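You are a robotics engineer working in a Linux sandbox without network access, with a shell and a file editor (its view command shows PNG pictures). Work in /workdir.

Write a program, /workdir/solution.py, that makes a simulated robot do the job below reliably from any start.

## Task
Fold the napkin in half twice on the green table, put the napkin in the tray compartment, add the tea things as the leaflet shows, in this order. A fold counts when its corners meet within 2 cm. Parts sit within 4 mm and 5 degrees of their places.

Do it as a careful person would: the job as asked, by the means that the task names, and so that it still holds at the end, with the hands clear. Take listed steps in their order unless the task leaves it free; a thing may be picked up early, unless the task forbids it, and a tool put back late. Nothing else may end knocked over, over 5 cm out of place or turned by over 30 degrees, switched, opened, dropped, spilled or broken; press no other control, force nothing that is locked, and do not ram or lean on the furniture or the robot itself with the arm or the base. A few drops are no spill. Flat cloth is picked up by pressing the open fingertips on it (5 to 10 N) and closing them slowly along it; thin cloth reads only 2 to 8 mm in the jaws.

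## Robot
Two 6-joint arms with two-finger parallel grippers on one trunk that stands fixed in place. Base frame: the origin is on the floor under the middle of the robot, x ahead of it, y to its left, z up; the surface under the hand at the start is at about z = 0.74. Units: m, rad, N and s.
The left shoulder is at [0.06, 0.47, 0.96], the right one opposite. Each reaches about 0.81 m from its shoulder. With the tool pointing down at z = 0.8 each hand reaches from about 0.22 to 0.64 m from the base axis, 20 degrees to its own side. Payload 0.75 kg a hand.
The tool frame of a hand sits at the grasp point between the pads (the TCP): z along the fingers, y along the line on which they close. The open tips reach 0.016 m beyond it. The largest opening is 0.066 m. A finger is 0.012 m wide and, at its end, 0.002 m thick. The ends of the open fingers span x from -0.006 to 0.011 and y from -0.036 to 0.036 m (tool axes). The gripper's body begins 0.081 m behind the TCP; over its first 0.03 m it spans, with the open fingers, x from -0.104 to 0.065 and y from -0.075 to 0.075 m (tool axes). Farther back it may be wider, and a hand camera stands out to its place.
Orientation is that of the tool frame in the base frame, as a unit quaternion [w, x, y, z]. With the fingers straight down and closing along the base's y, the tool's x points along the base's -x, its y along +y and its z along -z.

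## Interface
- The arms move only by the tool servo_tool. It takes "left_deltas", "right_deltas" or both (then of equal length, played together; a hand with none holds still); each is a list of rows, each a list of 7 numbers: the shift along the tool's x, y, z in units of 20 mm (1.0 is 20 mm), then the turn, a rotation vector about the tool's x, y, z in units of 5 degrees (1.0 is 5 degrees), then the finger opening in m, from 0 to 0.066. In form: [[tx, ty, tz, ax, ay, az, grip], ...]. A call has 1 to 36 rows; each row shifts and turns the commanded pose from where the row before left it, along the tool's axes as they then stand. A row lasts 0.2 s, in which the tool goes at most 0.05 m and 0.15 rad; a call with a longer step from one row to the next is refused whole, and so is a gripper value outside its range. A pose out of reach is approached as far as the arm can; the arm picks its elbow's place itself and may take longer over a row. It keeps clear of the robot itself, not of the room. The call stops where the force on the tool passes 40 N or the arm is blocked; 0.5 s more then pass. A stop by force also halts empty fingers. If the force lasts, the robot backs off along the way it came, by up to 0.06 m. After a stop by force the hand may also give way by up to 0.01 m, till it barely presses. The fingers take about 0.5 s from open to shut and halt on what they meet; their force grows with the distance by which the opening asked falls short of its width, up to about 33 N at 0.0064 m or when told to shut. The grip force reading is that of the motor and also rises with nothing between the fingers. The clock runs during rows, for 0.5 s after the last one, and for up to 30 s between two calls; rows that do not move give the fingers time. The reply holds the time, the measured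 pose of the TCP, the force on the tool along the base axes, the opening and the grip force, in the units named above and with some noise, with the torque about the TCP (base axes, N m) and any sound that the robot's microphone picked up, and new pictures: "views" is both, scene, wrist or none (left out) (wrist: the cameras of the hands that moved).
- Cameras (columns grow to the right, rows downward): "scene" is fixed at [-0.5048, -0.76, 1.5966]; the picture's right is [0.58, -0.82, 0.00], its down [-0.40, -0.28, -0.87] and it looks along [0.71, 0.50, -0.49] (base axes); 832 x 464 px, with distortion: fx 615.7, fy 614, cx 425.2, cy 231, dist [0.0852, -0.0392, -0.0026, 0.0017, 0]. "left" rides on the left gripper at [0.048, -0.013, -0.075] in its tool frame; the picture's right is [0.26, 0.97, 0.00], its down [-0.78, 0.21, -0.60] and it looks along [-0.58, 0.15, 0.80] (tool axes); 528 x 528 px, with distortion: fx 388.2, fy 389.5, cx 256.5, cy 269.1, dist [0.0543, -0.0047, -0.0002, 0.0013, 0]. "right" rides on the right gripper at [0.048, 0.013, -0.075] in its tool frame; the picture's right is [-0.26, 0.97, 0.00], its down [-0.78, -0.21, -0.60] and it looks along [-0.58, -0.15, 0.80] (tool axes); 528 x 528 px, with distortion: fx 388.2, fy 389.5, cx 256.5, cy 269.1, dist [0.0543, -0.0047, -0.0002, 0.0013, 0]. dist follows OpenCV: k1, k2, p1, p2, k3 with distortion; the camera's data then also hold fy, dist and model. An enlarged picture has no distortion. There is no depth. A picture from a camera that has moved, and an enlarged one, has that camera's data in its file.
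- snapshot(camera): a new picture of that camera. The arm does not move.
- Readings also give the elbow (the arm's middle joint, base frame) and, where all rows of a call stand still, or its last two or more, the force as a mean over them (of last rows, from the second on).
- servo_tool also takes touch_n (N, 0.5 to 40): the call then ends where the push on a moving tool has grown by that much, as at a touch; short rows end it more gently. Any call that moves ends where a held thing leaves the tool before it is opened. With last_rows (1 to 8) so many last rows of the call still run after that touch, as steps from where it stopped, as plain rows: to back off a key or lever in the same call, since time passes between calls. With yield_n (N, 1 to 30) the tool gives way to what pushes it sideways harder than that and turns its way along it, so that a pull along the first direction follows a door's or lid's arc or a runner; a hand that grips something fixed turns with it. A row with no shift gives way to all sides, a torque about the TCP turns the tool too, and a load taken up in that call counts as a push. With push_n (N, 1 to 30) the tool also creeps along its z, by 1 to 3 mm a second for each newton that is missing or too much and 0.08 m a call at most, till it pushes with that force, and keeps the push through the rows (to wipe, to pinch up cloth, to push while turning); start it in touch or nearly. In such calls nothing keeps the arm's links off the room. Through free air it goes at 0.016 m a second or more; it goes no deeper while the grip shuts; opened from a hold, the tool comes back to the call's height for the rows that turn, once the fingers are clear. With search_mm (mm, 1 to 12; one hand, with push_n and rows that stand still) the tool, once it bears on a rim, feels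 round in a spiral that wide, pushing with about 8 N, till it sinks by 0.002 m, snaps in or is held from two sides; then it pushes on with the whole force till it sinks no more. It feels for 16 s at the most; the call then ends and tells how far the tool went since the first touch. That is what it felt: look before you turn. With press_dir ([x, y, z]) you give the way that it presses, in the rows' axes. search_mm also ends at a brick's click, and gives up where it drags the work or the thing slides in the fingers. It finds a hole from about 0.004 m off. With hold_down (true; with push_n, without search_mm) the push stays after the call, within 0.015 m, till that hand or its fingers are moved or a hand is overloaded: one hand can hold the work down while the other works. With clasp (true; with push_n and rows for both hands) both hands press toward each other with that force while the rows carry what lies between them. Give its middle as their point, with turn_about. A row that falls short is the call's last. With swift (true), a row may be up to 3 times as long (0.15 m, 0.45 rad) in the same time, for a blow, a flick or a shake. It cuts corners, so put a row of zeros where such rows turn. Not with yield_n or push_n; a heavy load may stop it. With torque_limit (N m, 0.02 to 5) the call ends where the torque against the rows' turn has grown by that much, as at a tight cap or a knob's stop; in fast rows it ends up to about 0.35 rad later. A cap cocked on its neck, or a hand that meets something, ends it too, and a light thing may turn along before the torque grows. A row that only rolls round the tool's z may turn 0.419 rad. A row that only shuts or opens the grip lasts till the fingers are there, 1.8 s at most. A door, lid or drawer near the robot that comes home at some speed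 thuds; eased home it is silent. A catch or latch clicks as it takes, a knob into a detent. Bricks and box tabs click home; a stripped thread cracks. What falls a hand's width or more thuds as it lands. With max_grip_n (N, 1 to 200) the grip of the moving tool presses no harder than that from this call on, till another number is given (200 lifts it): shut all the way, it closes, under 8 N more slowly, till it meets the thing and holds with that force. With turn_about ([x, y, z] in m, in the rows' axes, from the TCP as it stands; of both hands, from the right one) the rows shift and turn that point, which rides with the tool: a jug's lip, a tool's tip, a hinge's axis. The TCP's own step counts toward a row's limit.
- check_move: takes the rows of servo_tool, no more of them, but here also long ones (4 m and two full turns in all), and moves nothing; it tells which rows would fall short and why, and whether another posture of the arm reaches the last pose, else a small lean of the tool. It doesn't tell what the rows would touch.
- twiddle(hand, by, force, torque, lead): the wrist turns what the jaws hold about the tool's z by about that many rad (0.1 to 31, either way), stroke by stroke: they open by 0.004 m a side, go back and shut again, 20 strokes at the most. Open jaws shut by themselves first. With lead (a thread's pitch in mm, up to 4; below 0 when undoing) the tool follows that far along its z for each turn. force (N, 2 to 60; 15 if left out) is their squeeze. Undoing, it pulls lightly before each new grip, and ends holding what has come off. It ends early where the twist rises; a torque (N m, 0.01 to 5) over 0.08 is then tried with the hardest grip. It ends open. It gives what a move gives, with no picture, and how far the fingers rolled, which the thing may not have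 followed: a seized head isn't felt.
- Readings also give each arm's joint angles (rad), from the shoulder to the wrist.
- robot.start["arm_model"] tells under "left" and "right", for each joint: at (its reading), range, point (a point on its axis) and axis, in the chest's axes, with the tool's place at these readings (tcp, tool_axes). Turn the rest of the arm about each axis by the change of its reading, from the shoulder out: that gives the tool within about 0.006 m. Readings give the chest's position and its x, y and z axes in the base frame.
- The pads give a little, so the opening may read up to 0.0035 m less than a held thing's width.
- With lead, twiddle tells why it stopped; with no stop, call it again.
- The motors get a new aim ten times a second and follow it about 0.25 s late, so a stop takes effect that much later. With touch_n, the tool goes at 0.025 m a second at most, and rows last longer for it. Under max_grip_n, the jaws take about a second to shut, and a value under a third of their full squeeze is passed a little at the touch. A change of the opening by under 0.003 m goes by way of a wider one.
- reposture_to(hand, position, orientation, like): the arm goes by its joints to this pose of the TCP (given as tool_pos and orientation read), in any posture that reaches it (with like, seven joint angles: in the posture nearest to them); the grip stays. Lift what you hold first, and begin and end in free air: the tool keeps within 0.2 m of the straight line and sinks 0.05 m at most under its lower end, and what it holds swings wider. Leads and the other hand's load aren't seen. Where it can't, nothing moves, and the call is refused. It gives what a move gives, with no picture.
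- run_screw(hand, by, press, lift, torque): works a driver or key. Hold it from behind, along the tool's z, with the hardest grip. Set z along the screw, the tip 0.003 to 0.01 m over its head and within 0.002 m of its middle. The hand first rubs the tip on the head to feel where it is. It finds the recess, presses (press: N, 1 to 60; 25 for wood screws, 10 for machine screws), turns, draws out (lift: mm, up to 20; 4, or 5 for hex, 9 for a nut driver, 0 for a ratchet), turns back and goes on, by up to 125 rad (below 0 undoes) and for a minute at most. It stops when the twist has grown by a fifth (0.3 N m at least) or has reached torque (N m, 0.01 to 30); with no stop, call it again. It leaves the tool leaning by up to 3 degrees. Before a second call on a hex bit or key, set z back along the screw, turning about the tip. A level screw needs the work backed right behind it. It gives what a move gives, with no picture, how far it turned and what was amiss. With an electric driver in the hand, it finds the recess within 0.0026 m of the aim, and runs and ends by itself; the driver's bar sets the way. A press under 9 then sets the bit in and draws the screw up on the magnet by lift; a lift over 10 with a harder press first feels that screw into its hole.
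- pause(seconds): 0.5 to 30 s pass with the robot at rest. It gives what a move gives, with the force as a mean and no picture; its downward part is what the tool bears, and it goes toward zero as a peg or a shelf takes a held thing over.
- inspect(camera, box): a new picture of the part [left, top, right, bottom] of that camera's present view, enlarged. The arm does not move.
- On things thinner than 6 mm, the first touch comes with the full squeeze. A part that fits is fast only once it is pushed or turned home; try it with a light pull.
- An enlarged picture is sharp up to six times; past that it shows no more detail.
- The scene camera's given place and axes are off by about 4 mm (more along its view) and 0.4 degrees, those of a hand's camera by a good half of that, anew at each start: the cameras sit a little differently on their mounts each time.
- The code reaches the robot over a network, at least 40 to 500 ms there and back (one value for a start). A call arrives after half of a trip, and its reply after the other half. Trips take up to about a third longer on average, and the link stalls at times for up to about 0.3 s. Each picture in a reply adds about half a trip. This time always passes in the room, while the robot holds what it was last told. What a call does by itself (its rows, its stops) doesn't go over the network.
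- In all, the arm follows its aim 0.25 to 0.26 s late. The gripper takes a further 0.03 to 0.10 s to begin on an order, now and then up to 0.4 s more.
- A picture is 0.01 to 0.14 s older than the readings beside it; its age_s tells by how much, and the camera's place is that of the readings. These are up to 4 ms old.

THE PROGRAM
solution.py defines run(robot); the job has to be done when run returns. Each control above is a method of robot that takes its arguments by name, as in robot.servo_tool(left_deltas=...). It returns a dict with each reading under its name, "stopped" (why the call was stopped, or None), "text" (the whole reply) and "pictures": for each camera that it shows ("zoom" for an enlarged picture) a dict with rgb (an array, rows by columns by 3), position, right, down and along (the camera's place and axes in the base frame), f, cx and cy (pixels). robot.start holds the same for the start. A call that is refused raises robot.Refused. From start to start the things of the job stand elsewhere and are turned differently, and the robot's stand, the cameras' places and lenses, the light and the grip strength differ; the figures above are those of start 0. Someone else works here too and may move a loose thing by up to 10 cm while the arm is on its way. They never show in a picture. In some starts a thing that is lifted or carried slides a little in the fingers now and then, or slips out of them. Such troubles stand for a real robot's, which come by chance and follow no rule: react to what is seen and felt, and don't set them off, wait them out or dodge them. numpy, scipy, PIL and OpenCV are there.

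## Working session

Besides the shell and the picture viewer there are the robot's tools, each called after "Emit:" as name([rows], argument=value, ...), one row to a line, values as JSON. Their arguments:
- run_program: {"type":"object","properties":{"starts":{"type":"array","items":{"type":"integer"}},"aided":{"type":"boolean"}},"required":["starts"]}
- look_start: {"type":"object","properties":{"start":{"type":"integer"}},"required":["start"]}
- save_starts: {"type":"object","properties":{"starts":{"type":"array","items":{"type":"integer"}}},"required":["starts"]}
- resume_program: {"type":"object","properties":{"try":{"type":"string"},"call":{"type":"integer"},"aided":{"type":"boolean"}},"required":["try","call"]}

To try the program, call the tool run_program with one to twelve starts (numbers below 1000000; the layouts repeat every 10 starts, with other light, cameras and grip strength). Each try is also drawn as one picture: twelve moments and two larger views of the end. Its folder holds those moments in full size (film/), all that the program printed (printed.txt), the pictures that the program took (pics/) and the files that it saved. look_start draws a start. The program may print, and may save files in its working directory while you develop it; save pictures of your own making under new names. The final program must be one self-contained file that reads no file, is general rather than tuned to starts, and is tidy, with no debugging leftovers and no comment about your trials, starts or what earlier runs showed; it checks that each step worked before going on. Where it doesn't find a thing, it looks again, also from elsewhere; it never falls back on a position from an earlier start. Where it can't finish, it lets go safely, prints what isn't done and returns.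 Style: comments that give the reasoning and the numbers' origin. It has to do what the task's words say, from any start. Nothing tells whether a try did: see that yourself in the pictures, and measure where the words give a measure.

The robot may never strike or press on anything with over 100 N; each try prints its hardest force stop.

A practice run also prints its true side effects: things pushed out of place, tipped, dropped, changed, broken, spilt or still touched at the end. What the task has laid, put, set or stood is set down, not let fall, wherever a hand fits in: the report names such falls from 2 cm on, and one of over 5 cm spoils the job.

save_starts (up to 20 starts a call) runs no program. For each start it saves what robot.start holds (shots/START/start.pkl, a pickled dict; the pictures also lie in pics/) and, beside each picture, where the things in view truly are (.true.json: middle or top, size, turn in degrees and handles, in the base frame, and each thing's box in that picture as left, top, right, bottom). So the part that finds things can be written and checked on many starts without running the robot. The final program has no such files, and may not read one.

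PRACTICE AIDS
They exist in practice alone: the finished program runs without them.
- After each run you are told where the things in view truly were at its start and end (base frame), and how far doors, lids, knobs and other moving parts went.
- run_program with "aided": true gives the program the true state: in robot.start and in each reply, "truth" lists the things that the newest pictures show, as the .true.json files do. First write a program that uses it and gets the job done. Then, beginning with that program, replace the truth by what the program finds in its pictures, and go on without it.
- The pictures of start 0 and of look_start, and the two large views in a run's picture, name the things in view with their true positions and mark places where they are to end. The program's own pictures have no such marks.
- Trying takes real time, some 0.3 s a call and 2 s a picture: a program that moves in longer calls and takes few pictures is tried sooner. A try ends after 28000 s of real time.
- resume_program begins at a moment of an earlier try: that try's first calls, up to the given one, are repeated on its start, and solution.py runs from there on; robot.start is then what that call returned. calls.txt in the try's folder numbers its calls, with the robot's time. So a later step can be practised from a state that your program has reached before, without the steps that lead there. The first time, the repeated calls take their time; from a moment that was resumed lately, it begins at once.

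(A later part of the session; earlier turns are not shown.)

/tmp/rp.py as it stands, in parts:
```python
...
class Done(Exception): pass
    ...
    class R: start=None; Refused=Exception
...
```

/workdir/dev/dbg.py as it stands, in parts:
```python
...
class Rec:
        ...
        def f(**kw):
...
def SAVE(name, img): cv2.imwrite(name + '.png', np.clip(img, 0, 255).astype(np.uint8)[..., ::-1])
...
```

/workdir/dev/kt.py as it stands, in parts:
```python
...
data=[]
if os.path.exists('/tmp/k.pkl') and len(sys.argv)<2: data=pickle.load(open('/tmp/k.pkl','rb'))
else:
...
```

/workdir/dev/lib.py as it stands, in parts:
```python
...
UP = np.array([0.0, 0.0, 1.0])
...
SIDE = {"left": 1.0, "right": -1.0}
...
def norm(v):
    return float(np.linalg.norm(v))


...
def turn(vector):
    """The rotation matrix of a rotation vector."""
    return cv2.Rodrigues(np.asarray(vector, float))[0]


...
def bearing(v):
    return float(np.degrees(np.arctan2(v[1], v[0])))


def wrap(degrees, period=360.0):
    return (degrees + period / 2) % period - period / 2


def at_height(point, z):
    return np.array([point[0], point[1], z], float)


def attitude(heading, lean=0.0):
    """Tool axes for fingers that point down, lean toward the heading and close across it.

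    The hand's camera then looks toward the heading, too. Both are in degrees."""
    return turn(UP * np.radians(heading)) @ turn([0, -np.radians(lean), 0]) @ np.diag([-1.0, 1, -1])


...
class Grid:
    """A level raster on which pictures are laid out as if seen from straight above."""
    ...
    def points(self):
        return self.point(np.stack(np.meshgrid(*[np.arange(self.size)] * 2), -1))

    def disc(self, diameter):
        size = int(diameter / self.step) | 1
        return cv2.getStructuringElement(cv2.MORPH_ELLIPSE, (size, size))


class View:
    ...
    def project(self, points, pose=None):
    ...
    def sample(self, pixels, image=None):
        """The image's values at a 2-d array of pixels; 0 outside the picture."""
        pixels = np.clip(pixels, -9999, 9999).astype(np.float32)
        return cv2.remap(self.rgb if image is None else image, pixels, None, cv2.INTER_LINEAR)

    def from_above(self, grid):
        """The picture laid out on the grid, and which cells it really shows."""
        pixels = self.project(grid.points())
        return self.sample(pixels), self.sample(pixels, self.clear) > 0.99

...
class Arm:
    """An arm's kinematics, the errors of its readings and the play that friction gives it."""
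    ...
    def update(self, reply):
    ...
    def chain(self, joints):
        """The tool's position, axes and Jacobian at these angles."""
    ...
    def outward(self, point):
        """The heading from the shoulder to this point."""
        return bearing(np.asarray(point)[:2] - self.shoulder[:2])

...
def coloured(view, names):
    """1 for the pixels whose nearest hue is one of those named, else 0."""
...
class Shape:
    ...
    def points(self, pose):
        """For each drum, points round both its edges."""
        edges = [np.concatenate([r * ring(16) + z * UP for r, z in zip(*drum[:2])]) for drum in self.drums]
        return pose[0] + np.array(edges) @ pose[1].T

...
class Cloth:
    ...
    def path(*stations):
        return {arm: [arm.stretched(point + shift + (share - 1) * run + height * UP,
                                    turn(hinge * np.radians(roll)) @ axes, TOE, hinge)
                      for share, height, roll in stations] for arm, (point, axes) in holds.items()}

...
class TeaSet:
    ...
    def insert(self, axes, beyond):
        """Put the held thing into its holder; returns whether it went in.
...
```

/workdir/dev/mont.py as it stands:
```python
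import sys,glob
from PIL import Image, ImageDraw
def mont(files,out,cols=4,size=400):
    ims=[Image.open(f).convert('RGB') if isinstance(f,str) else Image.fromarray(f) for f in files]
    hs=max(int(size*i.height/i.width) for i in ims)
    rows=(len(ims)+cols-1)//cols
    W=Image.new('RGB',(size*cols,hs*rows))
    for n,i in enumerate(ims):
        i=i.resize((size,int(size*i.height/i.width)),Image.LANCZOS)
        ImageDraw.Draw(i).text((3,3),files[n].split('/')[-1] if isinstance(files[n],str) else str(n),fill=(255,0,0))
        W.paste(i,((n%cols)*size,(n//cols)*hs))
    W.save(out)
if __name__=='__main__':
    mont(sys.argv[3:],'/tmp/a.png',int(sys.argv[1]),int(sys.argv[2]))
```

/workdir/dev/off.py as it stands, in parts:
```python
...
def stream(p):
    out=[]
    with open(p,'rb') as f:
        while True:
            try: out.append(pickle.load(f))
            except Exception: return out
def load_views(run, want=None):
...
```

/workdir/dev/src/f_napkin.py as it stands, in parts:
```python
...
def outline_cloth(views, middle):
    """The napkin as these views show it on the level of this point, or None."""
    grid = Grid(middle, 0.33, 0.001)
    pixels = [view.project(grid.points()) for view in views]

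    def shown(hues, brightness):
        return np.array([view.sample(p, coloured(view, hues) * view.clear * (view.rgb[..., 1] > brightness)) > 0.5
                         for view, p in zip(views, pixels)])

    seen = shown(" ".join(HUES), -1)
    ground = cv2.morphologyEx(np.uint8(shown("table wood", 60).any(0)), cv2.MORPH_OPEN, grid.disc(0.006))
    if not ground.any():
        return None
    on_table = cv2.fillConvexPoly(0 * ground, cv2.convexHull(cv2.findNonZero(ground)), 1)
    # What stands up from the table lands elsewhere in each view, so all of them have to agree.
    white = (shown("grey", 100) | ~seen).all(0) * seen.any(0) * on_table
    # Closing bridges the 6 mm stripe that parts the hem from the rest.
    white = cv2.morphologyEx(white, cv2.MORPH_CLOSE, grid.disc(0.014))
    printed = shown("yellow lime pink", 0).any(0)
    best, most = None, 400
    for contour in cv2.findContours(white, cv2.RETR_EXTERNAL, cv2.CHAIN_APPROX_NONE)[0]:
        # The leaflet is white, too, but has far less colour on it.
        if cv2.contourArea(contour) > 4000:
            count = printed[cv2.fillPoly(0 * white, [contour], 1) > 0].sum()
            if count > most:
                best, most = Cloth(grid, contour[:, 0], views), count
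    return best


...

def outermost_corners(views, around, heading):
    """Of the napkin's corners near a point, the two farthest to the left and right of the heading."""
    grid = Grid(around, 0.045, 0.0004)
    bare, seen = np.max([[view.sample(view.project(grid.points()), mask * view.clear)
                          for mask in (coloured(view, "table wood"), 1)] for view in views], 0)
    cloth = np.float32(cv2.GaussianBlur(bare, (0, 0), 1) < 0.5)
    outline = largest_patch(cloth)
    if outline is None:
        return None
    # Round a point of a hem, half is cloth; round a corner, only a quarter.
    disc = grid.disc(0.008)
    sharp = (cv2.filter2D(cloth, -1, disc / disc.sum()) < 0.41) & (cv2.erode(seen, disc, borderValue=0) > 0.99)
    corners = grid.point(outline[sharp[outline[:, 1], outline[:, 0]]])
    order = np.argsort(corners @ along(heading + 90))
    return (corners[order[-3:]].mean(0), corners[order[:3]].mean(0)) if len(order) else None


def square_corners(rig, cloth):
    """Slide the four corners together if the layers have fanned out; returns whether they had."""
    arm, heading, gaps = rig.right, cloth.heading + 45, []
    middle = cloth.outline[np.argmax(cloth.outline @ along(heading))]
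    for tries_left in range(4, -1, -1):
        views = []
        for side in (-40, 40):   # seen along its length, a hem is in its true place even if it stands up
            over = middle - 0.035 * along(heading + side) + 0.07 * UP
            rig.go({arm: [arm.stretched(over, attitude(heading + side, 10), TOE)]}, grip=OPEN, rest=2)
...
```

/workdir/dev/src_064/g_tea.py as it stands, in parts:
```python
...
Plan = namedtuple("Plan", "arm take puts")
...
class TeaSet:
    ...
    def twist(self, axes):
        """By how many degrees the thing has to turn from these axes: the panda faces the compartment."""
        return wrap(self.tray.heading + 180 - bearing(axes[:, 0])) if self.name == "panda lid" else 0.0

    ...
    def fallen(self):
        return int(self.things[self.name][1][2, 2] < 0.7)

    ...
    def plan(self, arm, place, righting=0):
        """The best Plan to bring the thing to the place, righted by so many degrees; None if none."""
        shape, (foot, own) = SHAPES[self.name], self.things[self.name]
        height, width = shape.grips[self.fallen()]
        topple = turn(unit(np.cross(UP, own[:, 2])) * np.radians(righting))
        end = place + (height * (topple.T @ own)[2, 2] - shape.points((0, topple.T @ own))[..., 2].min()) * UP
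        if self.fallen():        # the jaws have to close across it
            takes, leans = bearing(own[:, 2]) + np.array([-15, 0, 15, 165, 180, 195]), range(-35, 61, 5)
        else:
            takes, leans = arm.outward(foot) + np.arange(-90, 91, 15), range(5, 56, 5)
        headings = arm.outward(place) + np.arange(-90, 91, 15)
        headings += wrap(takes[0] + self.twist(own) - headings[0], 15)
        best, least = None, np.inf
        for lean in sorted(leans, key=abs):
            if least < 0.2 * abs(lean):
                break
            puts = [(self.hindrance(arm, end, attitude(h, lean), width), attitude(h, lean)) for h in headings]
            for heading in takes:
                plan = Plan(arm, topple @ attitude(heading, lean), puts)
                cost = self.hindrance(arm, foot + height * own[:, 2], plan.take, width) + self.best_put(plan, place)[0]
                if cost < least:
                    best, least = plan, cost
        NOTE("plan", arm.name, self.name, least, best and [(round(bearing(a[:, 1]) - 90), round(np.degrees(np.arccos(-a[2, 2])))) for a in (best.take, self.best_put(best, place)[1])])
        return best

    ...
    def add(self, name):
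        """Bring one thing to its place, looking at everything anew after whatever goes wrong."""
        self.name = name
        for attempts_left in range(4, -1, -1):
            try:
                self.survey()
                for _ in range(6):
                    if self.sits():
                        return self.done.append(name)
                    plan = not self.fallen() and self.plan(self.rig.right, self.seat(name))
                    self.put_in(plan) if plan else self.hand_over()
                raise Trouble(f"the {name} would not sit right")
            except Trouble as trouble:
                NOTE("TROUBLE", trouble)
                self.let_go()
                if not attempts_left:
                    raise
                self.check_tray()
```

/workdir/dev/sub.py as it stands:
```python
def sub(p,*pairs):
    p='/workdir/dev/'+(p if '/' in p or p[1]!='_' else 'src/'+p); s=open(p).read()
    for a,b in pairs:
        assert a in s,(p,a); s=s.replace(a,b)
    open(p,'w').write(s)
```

```bash
cd /workdir; python3 dev/mont.py 4 480 runs/071_start136/f134.jpg runs/071_start136/f148.jpg runs/071_start136/f180.jpg runs/071_start136/f210.jpg runs/071_start136/s110_k.png runs/071_start168/s067_cloth.png runs/071_start104/s04*_cloth.png runs/071_start104/s06*_cloth.png; cat > /tmp/t.py <<'E'
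import sys; sys.path.insert(0,'dev')
from off import *
np.set_printoptions(precision=3,suppress=True,linewidth=200)
c=stream('runs/071_start136/calls.pkl')
for n in list(range(134,160))+list(range(179,184))+list(range(209,215)):
    name,a,r=c[n][:3]
    if name=='servo_tool' and 'left_deltas' in a: print(n,len(a['left_deltas']),r['clock'],r.get('left_tool_pos'),r.get('left_force'),r['left_grip_width'],r['left_grip_force'])
    for t in r.get('truth') or []:
        if name!='servo_tool' and ('beaker' in t['name'] or 'caddy' in t['name']): print('   ',n,t['name'][-6:],t['centre'],t.get('tilt'))
E
python3 /tmp/t.py
```

```text
    134 beaker [0.697, 0.363, 0.785] 0
    134  caddy [0.637, 0.272, 0.771] 0
135 2 282.8 [0.6831, 0.3699, 0.8581] [-20.6, 2.4, 1.1] 0.066 0.0
136 6 284.8 [0.7007, 0.3677, 0.8216] [-22.6, 2.1, 2.8] 0.066 0.0
137 3 286.3 [0.6998, 0.3677, 0.8202] [11.3, -2.1, 0.6] 0.066 0.1
138 5 288.5 [0.6962, 0.3678, 0.8156] [-10.5, 0.7, 0.3] 0.0585 32.2
139 30 291.8 [0.5797, 0.3137, 0.9] [-15.0, 5.2, -1.4] 0.0506 0.1
140 4 293.4 [0.5805, 0.3136, 0.9011] [1.2, -0.2, -3.4] 0.066 0.0
141 5 295.3 [0.5626, 0.3182, 0.9546] [14.4, -4.1, -2.2] 0.066 0.0
142 9 298.0 [0.3596, 0.2669, 1.0411] [13.7, -7.9, 3.5] 0.066 0.2
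    144 beaker [0.663, 0.343, 0.785] 0
    144  caddy [0.637, 0.272, 0.771] 0
    146 beaker [0.663, 0.343, 0.785] 0
    146  caddy [0.637, 0.272, 0.771] 0
147 12 307.5 [0.6493, 0.347, 0.8657] [-8.0, 1.8, 2.5] 0.066 0.0
    148 beaker [0.663, 0.343, 0.785] 0
    148  caddy [0.637, 0.272, 0.771] 0
149 2 309.4 [0.6542, 0.3438, 0.857] [-18.4, 4.8, 1.9] 0.066 0.1
150 6 311.5 [0.6643, 0.3464, 0.8188] [-22.9, 3.7, 1.6] 0.066 0.1
151 5 313.7 [0.6653, 0.3469, 0.8191] [-22.4, 4.6, 1.9] 0.0594 32.4
152 30 316.8 [0.621, 0.2962, 0.9113] [-20.8, 7.3, -3.1] 0.0563 0.8
153 4 318.4 [0.6218, 0.2961, 0.9093] [8.8, -3.0, -0.6] 0.066 0.0
154 5 320.3 [0.6079, 0.2967, 0.9564] [-2.9, 1.4, -7.8] 0.066 0.1
155 10 323.2 [0.3576, 0.2718, 1.0422] [12.3, -5.3, 1.8] 0.066 0.1
    157 beaker [0.708, 0.283, 0.77] 90
    157  caddy [0.636, 0.27, 0.771] 0
    159 beaker [0.708, 0.283, 0.77] 90
    159  caddy [0.636, 0.27, 0.771] 0
179 14 390.5 [0.6889, 0.3074, 0.8191] [-17.9, 1.3, 5.4] 0.066 0.0
    180 beaker [0.708, 0.283, 0.77] 90
    180  caddy [0.636, 0.27, 0.771] 0
181 2 392.3 [0.6985, 0.3009, 0.8154] [-18.4, 3.4, 5.8] 0.066 0.1
182 5 394.3 [0.7252, 0.2783, 0.8067] [-17.6, 3.3, 13.8] 0.066 0.1
183 4 395.9 [0.7253, 0.2781, 0.8067] [-15.0, 3.2, 12.7] 0.066 0.0
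209 13 469.1 [0.6854, 0.3028, 0.8162] [-14.6, 1.7, 3.4] 0.066 0.1
    210 beaker [0.703, 0.282, 0.769] 90
    210  caddy [0.595, 0.277, 0.771] 0
211 2 470.9 [0.6948, 0.2982, 0.8153] [-19.6, 3.3, 3.7] 0.066 0.1
212 5 472.8 [0.7147, 0.2809, 0.7872] [-23.9, 2.9, 5.2] 0.066 0.0
213 4 474.4 [0.7149, 0.2806, 0.7873] [-20.9, 3.4, 4.5] 0.066 0.1
214 5 476.3 [0.6891, 0.3039, 0.8225] [22.4, -2.7, -4.4] 0.066 0.0
```

View /tmp/a.png

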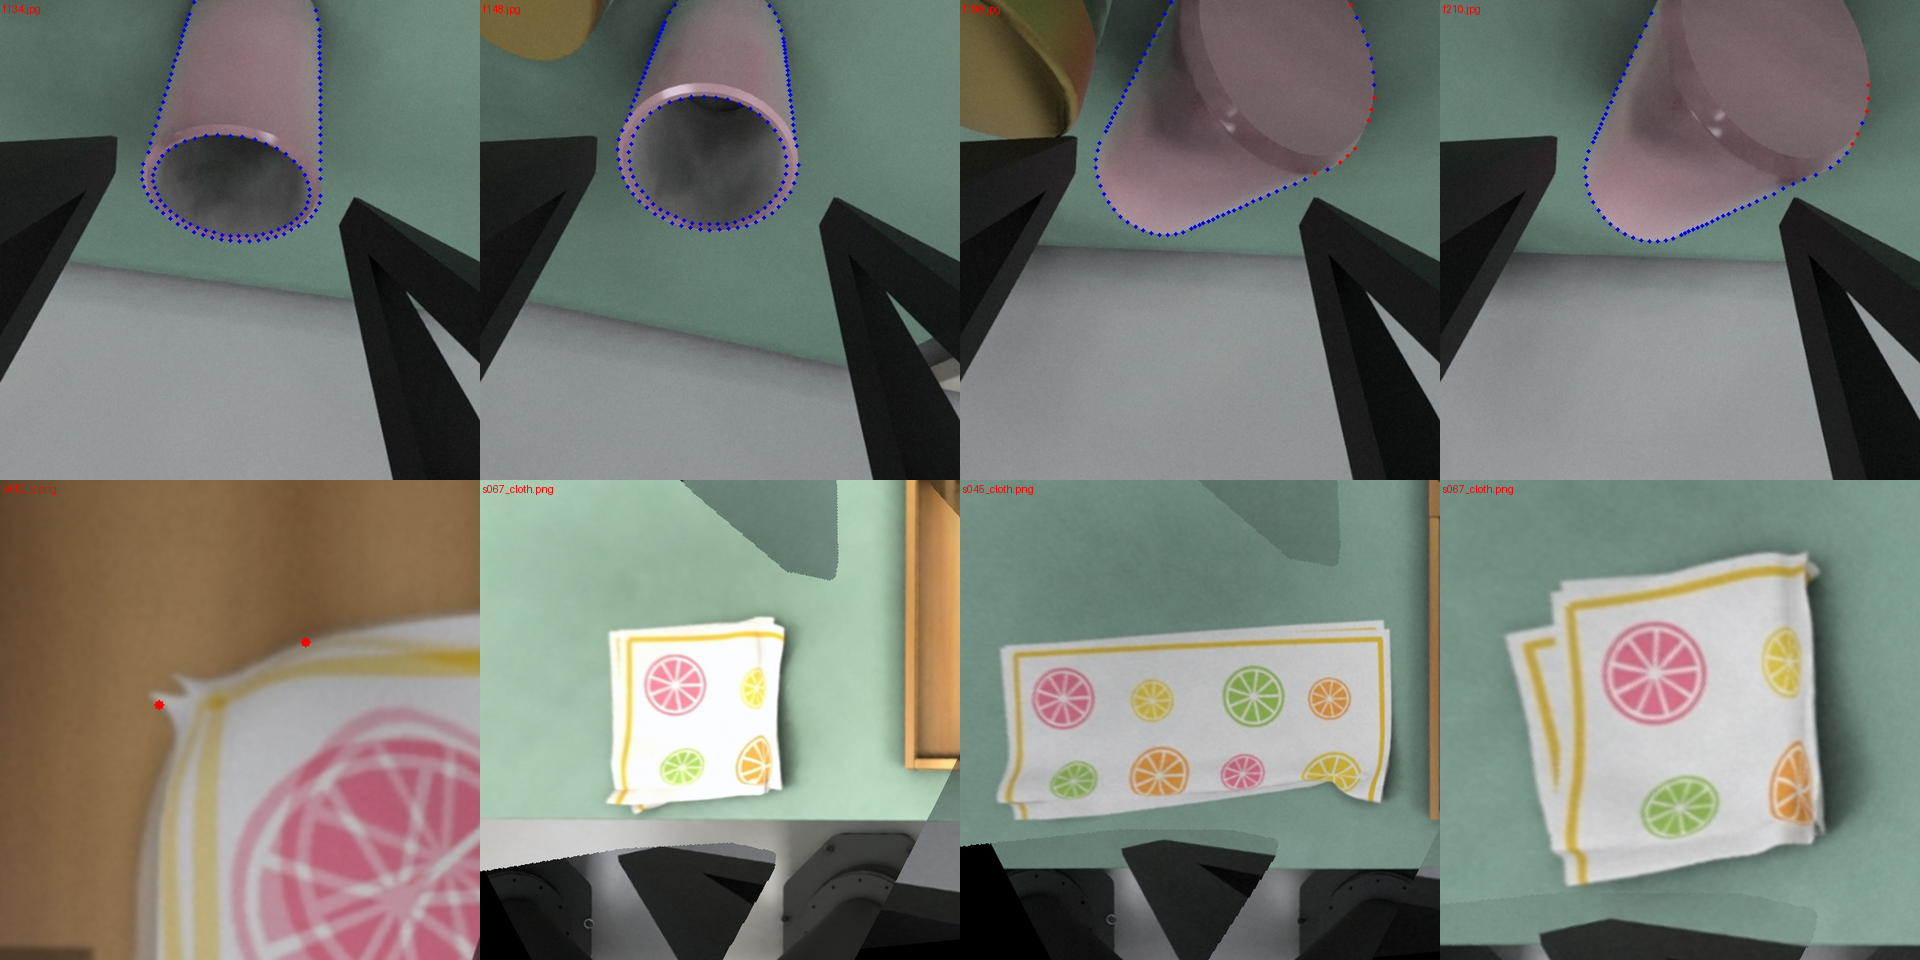

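```bash
cd /workdir; grep -B1 "slipped" runs/0[4-7]*/log.txt | grep -v "^--" | paste - - | sed 's/runs\///g; s/log.txt//g' | awk '{print $1,$7,$8,$(NF-5),$(NF-4)}' | paste - - ; cat > dev/heights.py <<'E'
import sys,re; sys.path.insert(0,'dev')
from off import *
for run in sorted(sum([glob.glob('runs/%s*'%p) for p in sys.argv[1:]],[])):
    c=stream(run+'/calls.pkl'); arms={h:Arm(h,c[0][2]) for h in SIDE}; out=[]
    for l in open(run+'/log.txt'):
        if ' gripped ' not in l: continue
        n=int(l[1:].split()[0]); a=c[n+1][1]; h='left' if 'left_deltas' in a else 'right'; arm=arms[h]; arm.update(c[n][2]); p,R,_=arm.chain(arm.joints); z0=p[2]; Z=[]
        if h=='right': continue
        for row in a[h+'_deltas']:
            p=p+R@np.array(row[:3])*0.02; R=R@turn(np.radians(np.array(row[3:6])*5)); Z.append(p[2]-z0)
        out.append('%d(%d/%d)'%(max(Z)*1e3,(np.array(Z)>.055).sum(),len(Z)))
    print(run[5:],*out)
E
python3 dev/heights.py 065
```

```text
054_start47/-[178 12 (left panda lid	054_start49/-[208 9 (right panda lid
065_start61/-[196 17 (right panda lid	065_start68/-[293 16 (right sugar pot
071_start136/-[139 11 (left the beaker	071_start136/-[152 11 (left the beaker
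071_start194/-[174 13 (right panda lid	
065_start61 26(0/24) 45(0/27) 24(0/21) 15(0/24) 16(0/20) 31(0/18)
065_start62 79(4/29) 29(0/21) 50(0/25) 44(0/20) 21(0/20) 26(0/16)
065_start63 24(0/24) 52(0/29) 32(0/28) 46(0/23) 28(0/18) 25(0/16)
065_start64 43(0/24) 43(0/27) 25(0/20) 16(0/21) 31(0/18) 29(0/15)
065_start65 87(7/36) 30(0/21) 25(0/23) 20(0/23) 16(0/19) 20(0/17)
065_start66 75(9/28) 33(0/22) 36(0/22) 40(0/21) 35(0/19) 25(0/15)
065_start67 40(0/23) 22(0/29) 26(0/24) 45(0/22) 17(0/19) 28(0/16)
065_start68 107(13/31) 40(0/21) 27(0/23) 42(0/19) 34(0/19) 28(0/18)
065_start69 93(14/34) 31(0/24) 28(0/17) 34(0/19) 17(0/21) 17(0/17)
065_start70
```

```bash
cd /workdir/dev; cat e26b.py; cat > /tmp/t.py <<'E'
import sys,re; sys.path.insert(0,'/workdir/dev')
from off import *
pal=np.array([[255,255,255],[100,160,130],[255,150,200],[200,160,0],[255,255,0],[150,255,0],[0,120,0],[150,90,30]],np.float32)
os.system('rm /tmp/m_*')
for run in ('071_start168','071_start128'):
  V=load_views('/workdir/runs/'+run,lambda d:d['caller'][-1]=='find_cloth')[4:6]
  for k,v in enumerate(V):
    g=Grid(np.array([.39,-.03,.741]),.2,.001); print(v.n,v.camera,v.white)
    im=v.from_above(g)[0]; t=im[120,300]; print(t,np.log((t[::2]+8)/(t[1]+8)))
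    SAVE('/tmp/m_%s_%da'%(run,k),np.rot90(im,1)[:,::-1]); SAVE('/tmp/m_%s_%db'%(run,k),np.rot90(v.sample(v.project(g.points()),pal[(coloured(v,'grey'),v.hues)[1]]*v.clear[...,None]),1)[:,::-1])
E
python3 /tmp/t.py; python3 mont.py 4 400 /tmp/m_*.png
```

```text
def main(robot):
    rig,ex=RESTORE(STATE); tea=TeaSet(rig,Tray(*ex['tray'],None),ex.get('middle',np.array([0.36,0,rig.table]))); tea.things=ex.get('things',{}); tea.done=ex.get('done',[])
    for n in list(LEAFLET)[len(tea.done):PAR.get('n',6)]:
        tea.add(n); LOG(TRUE(n)); CKPT('n%d'%REC.n,rig,tray=(tea.tray.middle,tea.tray.heading),things=tea.things,done=tea.done,middle=tea.middle)
66 left [1.0039 1.0226 0.9733]
[106.7532 131.1736 117.8542] [-0.1929 -0.1006]
67 right [1.0106 1.0062 0.978 ]
[163.7101 195.0432 171.0124] [-0.1676 -0.126 ]
67 left [1.0274 1.0063 0.9648]
[108.494  137.5086 121.2144] [-0.2224 -0.1188]
68 right [1.003  1.003  0.9898]
[157.9431 194.8973 176.2292] [-0.2011 -0.0965]
```

View /tmp/a.png

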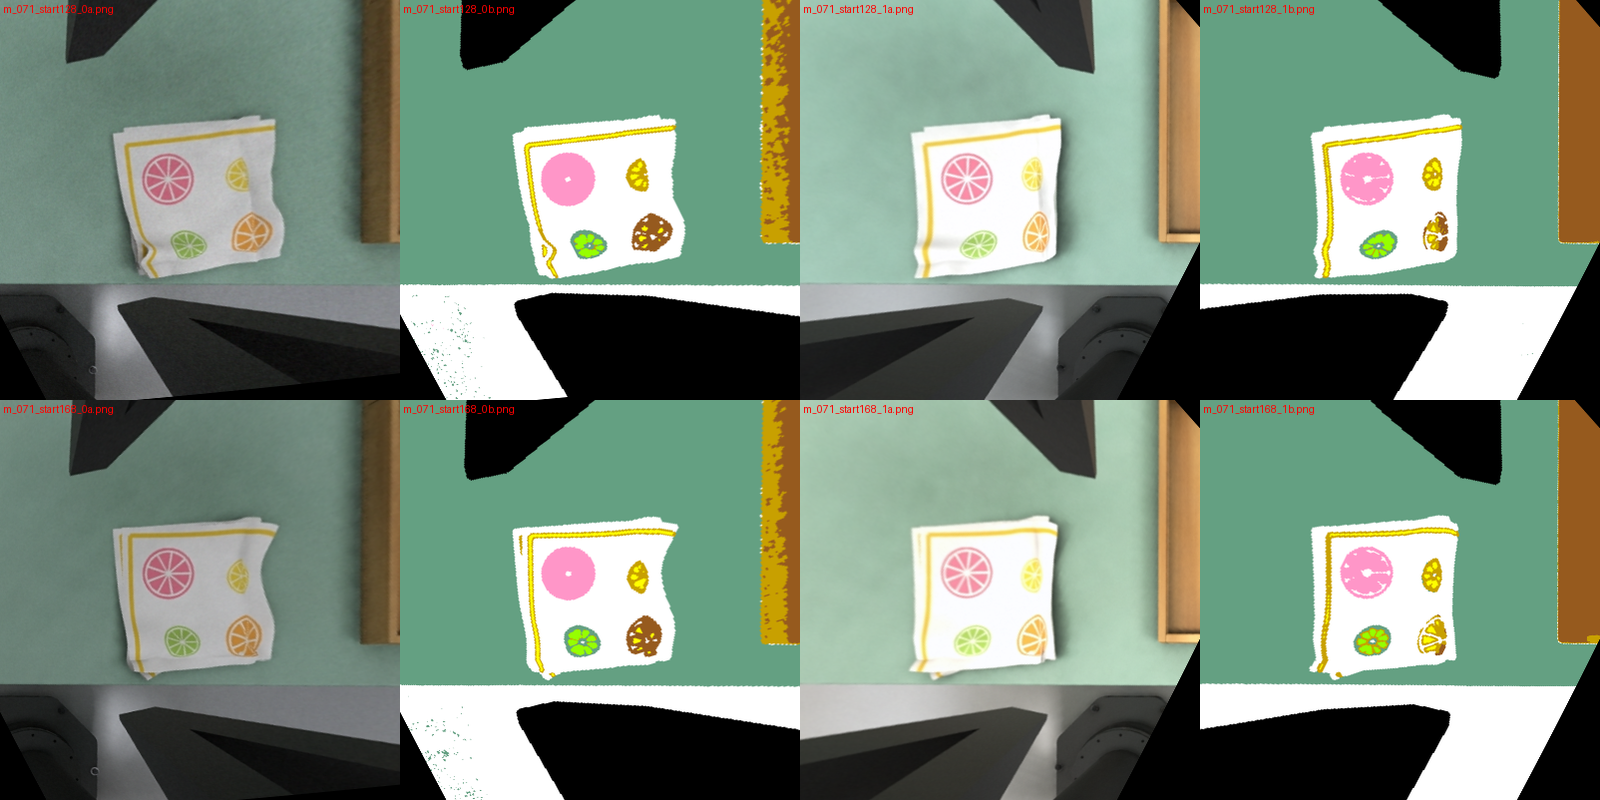

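```bash
cd /workdir/dev; cat > cl2.py <<'E'
import sys,re; sys.path.insert(0,'/workdir/dev')
from off import *
for run in sorted(sum([glob.glob('/workdir/runs/%s'%p) for p in sys.argv[1:]],[])):
    V=load_views(run,lambda d:d['caller'][-1]=='find_cloth'); out=[]
    for a,b in zip(V[::2],V[1::2]):
        c=outline_cloth([a,b],at_height(b.truth['napkin']['centre'],a.table)); out.append('%d %dx%d %.2f h%.1f|'%(b.n,c.depth*1e3,c.width*1e3,c.fill,c.heading))
    print(run[-12:],*out)
E
python3 cl2.py '071*8' '06[45]*8' '071*104'; cat > /tmp/s.py <<'E'
from sub import sub
sub('f_napkin.py',('''    # Closing bridges the 6 mm stripe that parts the hem from the rest.
    white = cv2.morphologyEx(white, cv2.MORPH_CLOSE, grid.disc(0.014))
''','''    # Opening takes off slivers of floor along the table's edge, and closing bridges the 6 mm
    # stripe that parts the hem from the rest.
    white = cv2.morphologyEx(white, cv2.MORPH_OPEN, np.ones((3, 3)))
    white = cv2.morphologyEx(white, cv2.MORPH_CLOSE, grid.disc(0.014))
'''),
('''    on_table = cv2.fillConvexPoly(0 * ground, cv2.convexHull(cv2.findNonZero(ground)), 1)
''','''    on_table = cv2.erode(cv2.fillConvexPoly(0 * ground, cv2.convexHull(cv2.findNonZero(ground)), 1), grid.disc(0.006))
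'''))
E
PYTHONPATH=. python3 /tmp/s.py; python3 cl2.py '071*8' '06[45]*8' '071*104'
```

```text
/064_start58 25 321x320 1.00 h2.9| 45 145x324 0.98 h3.9| 69 151x142 0.92 h3.7|
/064_start68 25 322x321 1.00 h2.9| 44 150x323 0.98 h2.8| 68 173x156 0.92 h-1.8|
/065_start68 25 322x321 1.00 h2.8| 45 150x322 0.99 h2.7| 69 172x141 0.96 h0.0| 90 177x146 0.88 h0.0|
071_start104 25 322x321 1.00 h3.0| 45 151x325 0.97 h4.2| 67 152x154 0.85 h6.7| 87 145x141 0.92 h8.4|
071_start128 25 322x321 1.00 h2.7| 44 150x321 0.98 h3.2| 68 171x167 0.90 h-0.8|
071_start168 25 322x321 1.00 h2.5| 45 153x323 0.97 h1.8| 67 169x158 0.92 h0.0|
071_start188 25 323x321 1.00 h2.8| 45 149x322 0.98 h1.8| 67 169x235 0.78 h0.0| 82 175x252 0.76 h3.9| 90 168x223 0.80 h-0.4|
/064_start58 25 321x320 1.00 h2.8| 45 144x324 0.98 h3.9| 69 150x142 0.92 h3.7|
/064_start68 25 321x321 1.00 h2.9| 44 150x322 0.98 h2.8| 68 149x152 0.90 h6.2|
/065_start68 25 321x320 1.00 h2.7| 45 150x321 0.98 h2.6| 69 159x140 0.90 h4.8| 90 155x139 0.88 h8.7|
071_start104 25 321x321 1.00 h3.0| 45 151x324 0.97 h4.1| 67 151x151 0.86 h7.0| 87 145x140 0.92 h8.4|
071_start128 25 321x320 1.00 h2.8| 44 150x321 0.98 h3.3| 68 150x148 0.89 h5.2|
071_start168 25 321x321 1.00 h2.5| 45 152x323 0.98 h2.0| 67 150x144 0.93 h4.8|
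071_start188 25 322x321 1.00 h2.7| 45 149x322 0.98 h1.8| 67 148x145 0.94 h4.7| 82 148x144 0.94 h3.4| 90 148x143 0.95 h4.4|
```

```bash
cd /workdir/dev; sed -i 's/for v in (a,b): coloured(v,.wood.); v.hues=v.hues.astype(np.uint8)/for v in (a,b): coloured(v,"wood"); v.hues=v.hues.astype(np.uint8); v.logs=None; v.rgb=np.uint8(np.clip(v.rgb,0,255))/' kt.py; python3 kt.py 064 065 071 > /tmp/k0.txt; cat > /tmp/t.py <<'E'
import sys,re; sys.path.insert(0,'/workdir/dev')
from off import *
import inspect
data=pickle.load(open('/tmp/k.pkl','rb'))
src=open('/workdir/dev/src/f_napkin.py').read(); src=src[src.index('def outermost_corners'):src.index('def square_corners')]
F=[]
for d,t in ((8,.41),(8,.38),(6,.40),(6,.37),(5,.39),(4,.40)):
    exec(src.replace('disc(0.008)','disc(%f)'%(d/1e3)).replace('< 0.41','< %f'%t)); F.append(outermost_corners)
for i,(name,views,m,h,C) in enumerate(data):
    R=[f(views,m,h) for f in F]; G=[-1 if r is None else int(norm(r[0]-r[1])*1e3) for r in R]; T=np.linalg.norm(C[:,None]-C,axis=2).max()*1e3
    if np.ptp(G)>3 or T>15: print(i,name,'true %d'%T,G)
E
python3 /tmp/t.py
```

```text
2 064_start51 71 true 7 [5, 2, 2, 0, 0, 0]
3 064_start51 93 true 10 [8, 7, 7, 0, 0, 0]
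8 064_start54 72 true 13 [13, 12, 12, 4, 4, 4]
10 064_start55 74 true 15 [16, 16, 15, 10, 10, 0]
12 064_start55 112 true 16 [18, 18, 18, 18, 18, 18]
13 064_start55 124 true 16 [8, 7, 7, 7, 7, 7]
14 064_start56 73 true 17 [1, 1, 1, 0, 0, 0]
15 064_start56 96 true 16 [1, 0, 0, 0, 0, 0]
16 064_start57 74 true 15 [3, 0, 2, 0, 0, 0]
17 064_start57 95 true 13 [6, 0, 3, 0, 0, 0]
18 064_start58 74 true 12 [12, 11, 10, 7, 7, 3]
19 064_start58 96 true 19 [17, 14, 18, 13, 15, 10]
20 064_start59 73 true 18 [18, 18, 18, 11, 11, 5]
24 064_start60 74 true 9 [10, 9, 9, 3, 3, 6]
26 064_start68 73 true 12 [9, 4, 8, 4, 4, 0]
27 064_start68 96 true 25 [22, 21, 20, 20, 20, 20]
28 064_start68 109 true 19 [6, 2, 5, 0, 2, 2]
29 064_start68 123 true 37 [63, 62, 51, 35, 35, 34]
30 065_start61 71 true 14 [13, 13, 8, 4, 4, 0]
31 065_start61 92 true 23 [17, 4, 12, 3, 3, 3]
32 065_start61 104 true 18 [17, 17, 18, 17, 17, 12]
33 065_start61 115 true 15 [12, 12, 12, 12, 12, 12]
35 065_start62 96 true 12 [12, 4, 11, 0, 0, 0]
37 065_start63 95 true 13 [12, 12, 11, 4, 7, 7]
38 065_start64 91 true 14 [15, 14, 14, 9, 9, 4]
42 065_start65 74 true 9 [6, 1, 3, 0, 0, 0]
43 065_start65 95 true 9 [9, 3, 3, 0, 0, 0]
48 065_start68 74 true 18 [16, 15, 15, 5, 5, 5]
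50 065_start68 113 true 17 [18, 18, 17, 17, 17, 13]
52 065_start69 74 true 8 [8, 6, 8, 0, 0, 0]
54 71_start104 72 true 41 [42, 41, 41, 36, 39, 36]
56 71_start104 109 true 27 [28, 28, 28, 27, 27, 27]
59 71_start128 73 true 13 [14, 14, 8, 0, 0, 0]
60 71_start128 94 true 12 [14, 13, 12, 8, 12, 12]
61 71_start136 74 true 12 [11, 10, 9, 3, 3, 0]
62 71_start136 97 true 14 [15, 14, 14, 0, 0, 0]
63 71_start136 110 true 7 [12, 6, 29, 27, 29, 29]
68 71_start188 111 true 17 [10, 10, 9, 3, 6, 6]
69 71_start194 74 true 11 [10, 9, 9, 0, 0, 0]
70 71_start194 97 true 10 [11, 10, 10, 6, 10, 0]
```

```bash
cd /workdir; sed -n '1,/stowed/p' runs/071_start104/log.txt | grep -v CKPT | cut -c1-190; sed -n '/CKPT n7[0-9]/,/stowed/p' runs/071_start194/log.txt | cut -c1-150; cat > /tmp/t.py <<'E'
import sys; sys.path.insert(0,'dev')
from off import *
c=stream('runs/071_start194/calls.pkl')
for n in range(80,90):
    name,a,r=c[n][:3]
    if name=='servo_tool': print(n,len(a['right_deltas']),r['clock'],r.get('right_tool_pos'),r.get('right_force'),r['right_grip_width'],r['right_grip_force'])
c=stream('runs/071_start104/calls.pkl')
for n in range(52,64):
    name,a,r=c[n][:3]
    if name=='servo_tool': print(n,r['clock'],*[(r.get(h+'_tool_pos'),r.get(h+'_force')[2],r[h+'_grip_width']) for h in SIDE])
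E
python3 /tmp/t.py; cat dev/stage4.py | head -30
```

```text
[25 43s]  TRUE [0.474 0.04  0.74 ] top 0.74 d01,02,03,12,13,23 [319. 452. 319. 319. 452. 319.] [[-168, 151], [-151, -168], [168, -151], [151, 168]]
[25 43s] cloth [0.4726 0.0415 0.7394] 2.9901 0.322 0.322 0.9974 0
[28 48s] match left 0.9922 [-0.0004  0.      0.    ]
[29 48s] match right 0.9873 [-0.0008  0.0004  0.    ]
[38 67s] pinch [(0.0016, 32.8), (0.0016, 32.8)]
[39 71s] up [(0.0016, 33.4), (0.0016, 32.5)]
[40 78s] down [(0.0016, 32.7), (0.0016, 33.0)]
[45 85s]  TRUE [0.4487 0.008  0.7405] top 0.755 d01,02,03,12,13,23 [320. 324.   5.   9. 315. 319.] [[-10, 162], [13, -157], [5, -162], [-9, 157]]
[45 85s] cloth [0.3771 0.0048 0.7394] 4.1603 0.1513 0.3252 0.9733 1
[50 97s] match right 0.9794 [-0.0004  0.0002  0.    ]
[51 97s] match left 0.9822 [0.0012 0.     0.    ]
[58 116s] pinch [(0.0019, 10.9), (0.0022, 10.0)]
[59 121s] up [(0.0019, 10.4), (0.0022, 10.4)]
[60 127s] down [(0.0019, 9.6), (0.0022, 10.2)]
[67 141s]  TRUE [0.419  0.0622 0.742 ] top 0.765 d01,02,03,12,13,23 [ 9. 36. 29. 41. 34.  7.] [[-11, 10], [-17, 11], [17, -12], [11, -8]]
[67 141s] cloth [ 0.3657 -0.0078  0.7394] 6.941 0.1518 0.1545 0.8519 2
[72 154s] ST look  430,54,2 | 408,72,6 | 402,73,0 | 436,50,0 =41
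[72 154s] corners [0.3998 0.0746 0.7394] [0.4345 0.0506 0.7394] 0.0422
[77 162s] ST a 46.2 432,54,2 | 409,74,0 | 404,74,0 | 438,51,0 =41
[78 164s] ST b 11.6 421,55,1 | 424,62,0 | 420,62,0 | 425,59,0 =7
[84 173s] ST look  425,54,1 | 419,66,2 | 417,62,0 | 425,58,0 =13
[84 173s] corners [0.4135 0.0658 0.7394] [0.4239 0.0553 0.7394] 0.0148
[87 178s]  TRUE [0.4215 0.06   0.7408] top 0.768 d01,02,03,12,13,23 [ 5. 10. 13.  9. 11.  4.] [[-3, 6], [-5, 2], [4, -2], [4, -6]]
[90 185s] tray TRUE [0.4215 0.06   0.7408] top 0.768 d01,02,03,12,13,23 [ 5. 10. 13.  9. 11.  4.] [[-3, 6], [-5, 2], [4, -2], [4, -6]]
[92 190s] edge 0.0018
[92 190s] match right 0.9223 [0.0016 0.0014 0.    ]
[100 202s] pinch [(0.0019, 10.2)]
[101 209s] down 0.0019 10.4
[105 216s] tray TRUE [ 0.4497 -0.233   0.7465] top 0.766 d01,02,03,12,13,23 [ 4. 14. 28. 11. 25. 14.] [[-7, 9], [-6, 6], [2, -2], [10, -13]]
[105 216s] stowed [-0.0074  0.0065  0.    ] 15.9454 0.1462 0.1507 0.8874 2
[77 162s] CKPT n77
[79 166s] edge 0.0066
[79 166s] match right 0.8997 [0.001 0.001 0.   ]
[84 174s] STOPPED stopped in row 4 (right hand): the force on the tool passed its limit at 40 N (the readings are from after the stop); the commanded 
[88 181s] pinch [(0.0026, 12.8)]
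[89 188s] down 0.0026 12.9
[93 195s] tray TRUE [ 0.4812 -0.245   0.747 ] top 0.764 d01,02,03,12,13,23 [11.  5.  7.  6.  7.  3.] [[-2, 5], [5, -3], [0, 0], [-2, -2]]
[93 195s] CKPT n93
[93 195s] stowed [-0.0031 -0.0066  0.    ] 4.0142 0.153 0.1544 0.9334 2
80 4 168.3 [0.3597, -0.0856, 0.7716] [-5.1, -7.4, 4.7] 0.0352 0.1
81 3 169.8 [0.3591, -0.0844, 0.7666] [2.0, 2.1, 4.3] 0.0352 0.1
82 2 171.1 [0.3586, -0.0851, 0.7584] [-7.7, -8.8, 4.2] 0.0355 0.6
83 4 172.8 [0.3586, -0.0848, 0.7583] [-9.7, -12.1, 11.9] 0.0358 1.3
84 4 174.3 [0.3599, -0.0788, 0.7579] [9.2, 13.4, 0.1] 0.024 0.1
85 4 176.0 [0.3587, -0.0826, 0.7579] [6.7, 9.1, -4.1] 0.0246 0.1
86 3 178.0 [0.3577, -0.0739, 0.7616] [-6.9, -9.6, 4.0] 0.0067 0.1
87 2 179.5 [0.3575, -0.0728, 0.7621] [-8.3, -11.0, 3.1] 0.0026 12.9
88 5 181.4 [0.3587, -0.0711, 0.7637] [-2.7, -3.6, 1.6] 0.0026 12.8
89 28 188.0 [0.4018, -0.3719, 0.7763] [-9.0, 1.5, 4.9] 0.0026 12.9
52 99.4 ([0.3213, -0.0041, 0.7724], 4.5, 0.0656) ([0.4263, 0.0113, 0.774], 4.1, 0.0659)
53 101.2 ([0.3223, -0.0033, 0.7655], 4.0, 0.0656) ([0.4263, 0.0114, 0.7646], 2.8, 0.0659)
54 102.3 ([0.3221, -0.0048, 0.7598], 4.7, 0.0656) ([0.4269, 0.0112, 0.7601], 6.6, 0.0659)
55 103.8 ([0.3224, -0.0051, 0.7588], 14.4, 0.0656) ([0.4268, 0.0111, 0.7599], 13.4, 0.0659)
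56 112.3 ([0.3233, -0.0055, 0.7591], 11.8, 0.0057) ([0.427, 0.0099, 0.7597], 15.0, 0.0057)
57 114.1 ([0.3234, -0.0057, 0.759], 13.4, 0.0022) ([0.4271, 0.0098, 0.7597], 13.9, 0.0019)
58 115.9 ([0.3234, -0.0056, 0.7592], 3.8, 0.0022) ([0.4272, 0.0098, 0.7598], 7.8, 0.0019)
59 120.7 ([0.3068, 0.1408, 0.8939], -4.1, 0.0022) ([0.4089, 0.1458, 0.8912], 1.0, 0.0019)
60 126.9 ([0.3207, -0.0849, 0.7684], -4.5, 0.0022) ([0.4245, -0.0726, 0.7611], 4.8, 0.0019)
61 129.5 ([0.3202, -0.0846, 0.7665], -5.2, 0.0197) ([0.4244, -0.0725, 0.7611], -0.2, 0.0197)
62 131.8 ([0.3222, -0.091, 0.8492], -5.6, 0.0197) ([0.427, -0.078, 0.8466], 2.0, 0.0197)
63 135.6 ([0.32, 0.2204, 0.9154], -2.1, 0.0197) ([0.4272, -0.0775, 0.8468], 1.1, 0.0197)
exec(open('/workdir/dev/off.py').read())
import re
f=lambda v:','.join('%3d'%round(x) for x in v)
for pre in sys.argv[1:]:
 for d in sorted(glob.glob('/workdir/runs/%s*'%pre)):
  try:
    calls=stream(d+'/calls.pkl'); L=open(d+'/log.txt').read()
    def C(n):
      while True:
        t=[t for t in calls[n][2].get('truth') or [] if t['name']=='napkin']
        if t: return (np.array(t[0]['own_corners'])-[0,0,.74])*1e3
        n-=1
    N=lambda k:[int(x) for x in re.findall(r'\[(\d+) \d+s\] '+k,L)]
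    up,dn=N('up')[1],N('down')[1]; p=[n for n in N('pinch') if n<up][-1]; c1=[n for n in N('cloth') if n<p][-1]; c2=[n for n in N('cloth') if n>dn][0]
    o=d[14:17]+d[23:]
    for i,j in ((2,1),(3,0)): o+=' || '+' |'.join(f((C(n)[i]-C(n)[j])[:3 if n==up else 2]) for n in (c1,p,up,dn,c2))
    c=C(c2); print(o,'=%d'%np.linalg.norm(c[:,None]-c,axis=2).max())
  except Exception as e: pass
```

```bash
cd /workdir; cat > dev/stage6.py <<'E'
exec(open('/workdir/dev/off.py').read())
import re
f=lambda v:','.join('%3d'%round(x) for x in v)
for pre in sys.argv[1:]:
 for d in sorted(glob.glob('/workdir/runs/%s*'%pre)):
  try:
    calls=stream(d+'/calls.pkl'); L=open(d+'/log.txt').read()
    def C(n):
      while True:
        t=[t for t in calls[n][2].get('truth') or [] if t['name']=='napkin']
        if t: return (np.array(t[0]['own_corners'])-[0,0,.74])*1e3
        n-=1
    N=lambda k:[int(x) for x in re.findall(r'\[(\d+) \d+s\] '+k,L)]
    up,dn=N('up')[1],N('down')[1]; p=[n for n in N('pinch') if n<up][-1]; c1=[n for n in N('cloth') if n<p][-1]; c2=[n for n in N('cloth') if n>dn][0]
    T=lambda n:(np.array(calls[n][2]['right_tool_pos'])-[0,0,.74])*1e3
    o='%-8s'%(d[14:17]+d[23:])
    o+=' || '.join(f(C(n)[[1,2]].mean(0)-T(n))+' | '+f(C(n)[[0,3]].mean(0)-T(n)) for n in (p,up,dn))
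    c=C(c2); print(o,'L-U',f((c[[1,2]]-c[[0,3]]).mean(0)[:2]),'=%d'%np.linalg.norm(c[:,None]-c,axis=2).max(),[calls[dn][2][h+'_grip_width']*1e3 for h in SIDE])
  except Exception as e: pass
E
python3 dev/stage6.py 065 071; ls runs/071_start104/film
```

```text
06561    30,-126,-18 |  12,122,-18 ||  25,  2,-137 |  26, 28,-126 ||   8,130,-23 |  11,125,-22 L-U  -4,  4 =14 [2.2, 2.1]
06562    26,-131,-16 |  14,119,-16 ||  32, 16,-131 |  38, 28,-120 ||  18,126,-20 |  22,125,-18 L-U  -4,  0 =9 [2.1, 2.1]
06563    21,-124,-20 |   9,127,-20 ||  15, 14,-142 |  18, 39,-138 ||   6,132,-25 |  10,136,-24 L-U  -3, -4 =9 [2.2, 2.1]
06564    14,-128,-17 |  19,121,-18 ||  26,  8,-138 |  32, 27,-127 ||  10,128,-17 |  16,125,-17 L-U  -6,  2 =14 [2.5, 2.1]
06565    27,-114,-19 |   4,134,-19 ||  16, 23,-137 |  13, 33,-134 ||   5,136,-26 |   3,139,-25 L-U   2, -4 =9 [2.1, 2.1]
06566    39,-120,-19 |  12,119,-19 ||  23, 14,-138 |  20, 36,-133 ||  11,126,-23 |  12,130,-22 L-U   1, -6 =13 [2.1, 2.1]
06567    31,-126,-16 |  17,119,-18 ||  26, 10,-131 |  27, 30,-129 ||  15,123,-20 |  19,125,-18 L-U  -4, -4 =11 [1.9, 2.2]
06568    30,-124,-18 |  20,117,-18 ||  23, 13,-138 |  27, 25,-130 ||  -2,130,-26 |  11,130,-25 L-U -14,  0 =18 [2.1, 1.9]
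06569    24,-125,-18 |  15,121,-18 ||  30, 15,-132 |  28, 37,-127 ||  15,124,-20 |  13,128,-19 L-U   2, -5 =8 [2.2, 2.2]
071104   35,-120,-19 |   9,122,-19 ||  11,-11,-145 |  12, 25,-140 || -10,134,-21 |  -9,135,-17 L-U   0, -2 =41 [2.2, 1.9]
071128   34,-122,-18 |   7,125,-18 ||  24, 18,-137 |  20, 32,-136 ||   8,128,-23 |   2,136,-21 L-U   6, -8 =13 [2.0, 2.0]
071136   24,-125,-18 |  20,121,-18 ||  21, 11,-138 |  22, 27,-135 ||  15,124,-24 |  18,131,-23 L-U  -3, -7 =12 [2.2, 2.2]
071160   24,-116,-15 |   8,130,-15 ||  24,  9,-123 |  25, 26,-122 ||  12,125,-17 |  12,132,-16 L-U  -2, -6 =10 [2.0, 2.4]
071168   26,-126,-18 |  16,124,-18 ||  20,  8,-139 |  18, 26,-137 ||   8,130,-25 |  11,133,-24 L-U  -3, -4 =9 [2.0, 2.0]
071188   24,-124,-18 |  19,121,-18 ||  23,  5,-138 |  27, 24,-131 ||   6,134,-24 |  13,134,-23 L-U  -7,  1 =9 [2.2, 1.9]
071194   34,-125,-19 |  14,121,-19 ||  28,  1,-135 |  24, 23,-131 ||  28,122,-22 |  21,127,-21 L-U   6, -6 =11 [2.2, 1.9]
07170    25,-119,-14 |  10,128,-14 ||  25,  2,-122 |  26, 25,-118 ||  20,126,-17 |  22,128,-16 L-U  -2, -3 =8 [2.1, 2.1]
00_0s.png
01_27s.png
02_64s.png
03_93s.png
04_130s.png
05_162s.png
06_223s.png
07_277s.png
08_348s.png
09_428s.png
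10_528s.png
11_641s.png
```

```bash
cd /workdir/dev; cat > /tmp/s.py <<'E'
from sub import sub
sub('g_tea.py',('''        if self.fallen():        # the jaws have to close across it
            takes, leans = bearing(own[:, 2]) + np.array([-15, 0, 15, 165, 180, 195]), range(-35, 61, 5)
        else:
            takes, leans = arm.outward(foot) + np.arange(-90, 91, 15), range(5, 56, 5)
        headings = arm.outward(place) + np.arange(-90, 91, 15)
        headings += wrap(takes[0] + self.twist(own) - headings[0], 15)
''','''        if self.fallen():        # the jaws have to close across it, but may be rolled about it
            takes = [turn(own[:, 2] * np.radians(roll)) @ topple @ turn(UP * np.radians(bearing(own[:, 2]) + back))
                     for roll in range(-24, 25, 12) for back in (0, 180)]
            leans = range(-35, 61, 5)
        else:
            takes = [turn(UP * np.radians(arm.outward(foot) + aside)) for aside in range(-90, 91, 15)]
            leans = range(5, 56, 5)
        headings = arm.outward(place) + np.arange(-90, 91, 15)
        headings += wrap(arm.outward(foot) + self.twist(own) - headings[0], 15)
'''),
('''            for heading in takes:
                plan = Plan(arm, topple @ attitude(heading, lean), puts)
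''','''            for take in takes:
                plan = Plan(arm, take @ attitude(0, lean), puts)
'''),
('for attempts_left in range(4, -1, -1):','for attempts_left in range(7, -1, -1):'))
E
PYTHONPATH=. python3 /tmp/s.py; cd ..; ls runs/071_start136/ckpt*; dev/var.sh dev/e26b.py "dict(n=1)" runs/071_start136/ckpt_n157.txt
```

```text
runs/071_start136/ckpt_n130.txt
runs/071_start136/ckpt_n144.txt
runs/071_start136/ckpt_n157.txt
runs/071_start136/ckpt_n187.txt
runs/071_start136/ckpt_n25.txt
runs/071_start136/ckpt_n45.txt
runs/071_start136/ckpt_n69.txt
runs/071_start136/ckpt_n77.txt
runs/071_start136/ckpt_n93.txt
```

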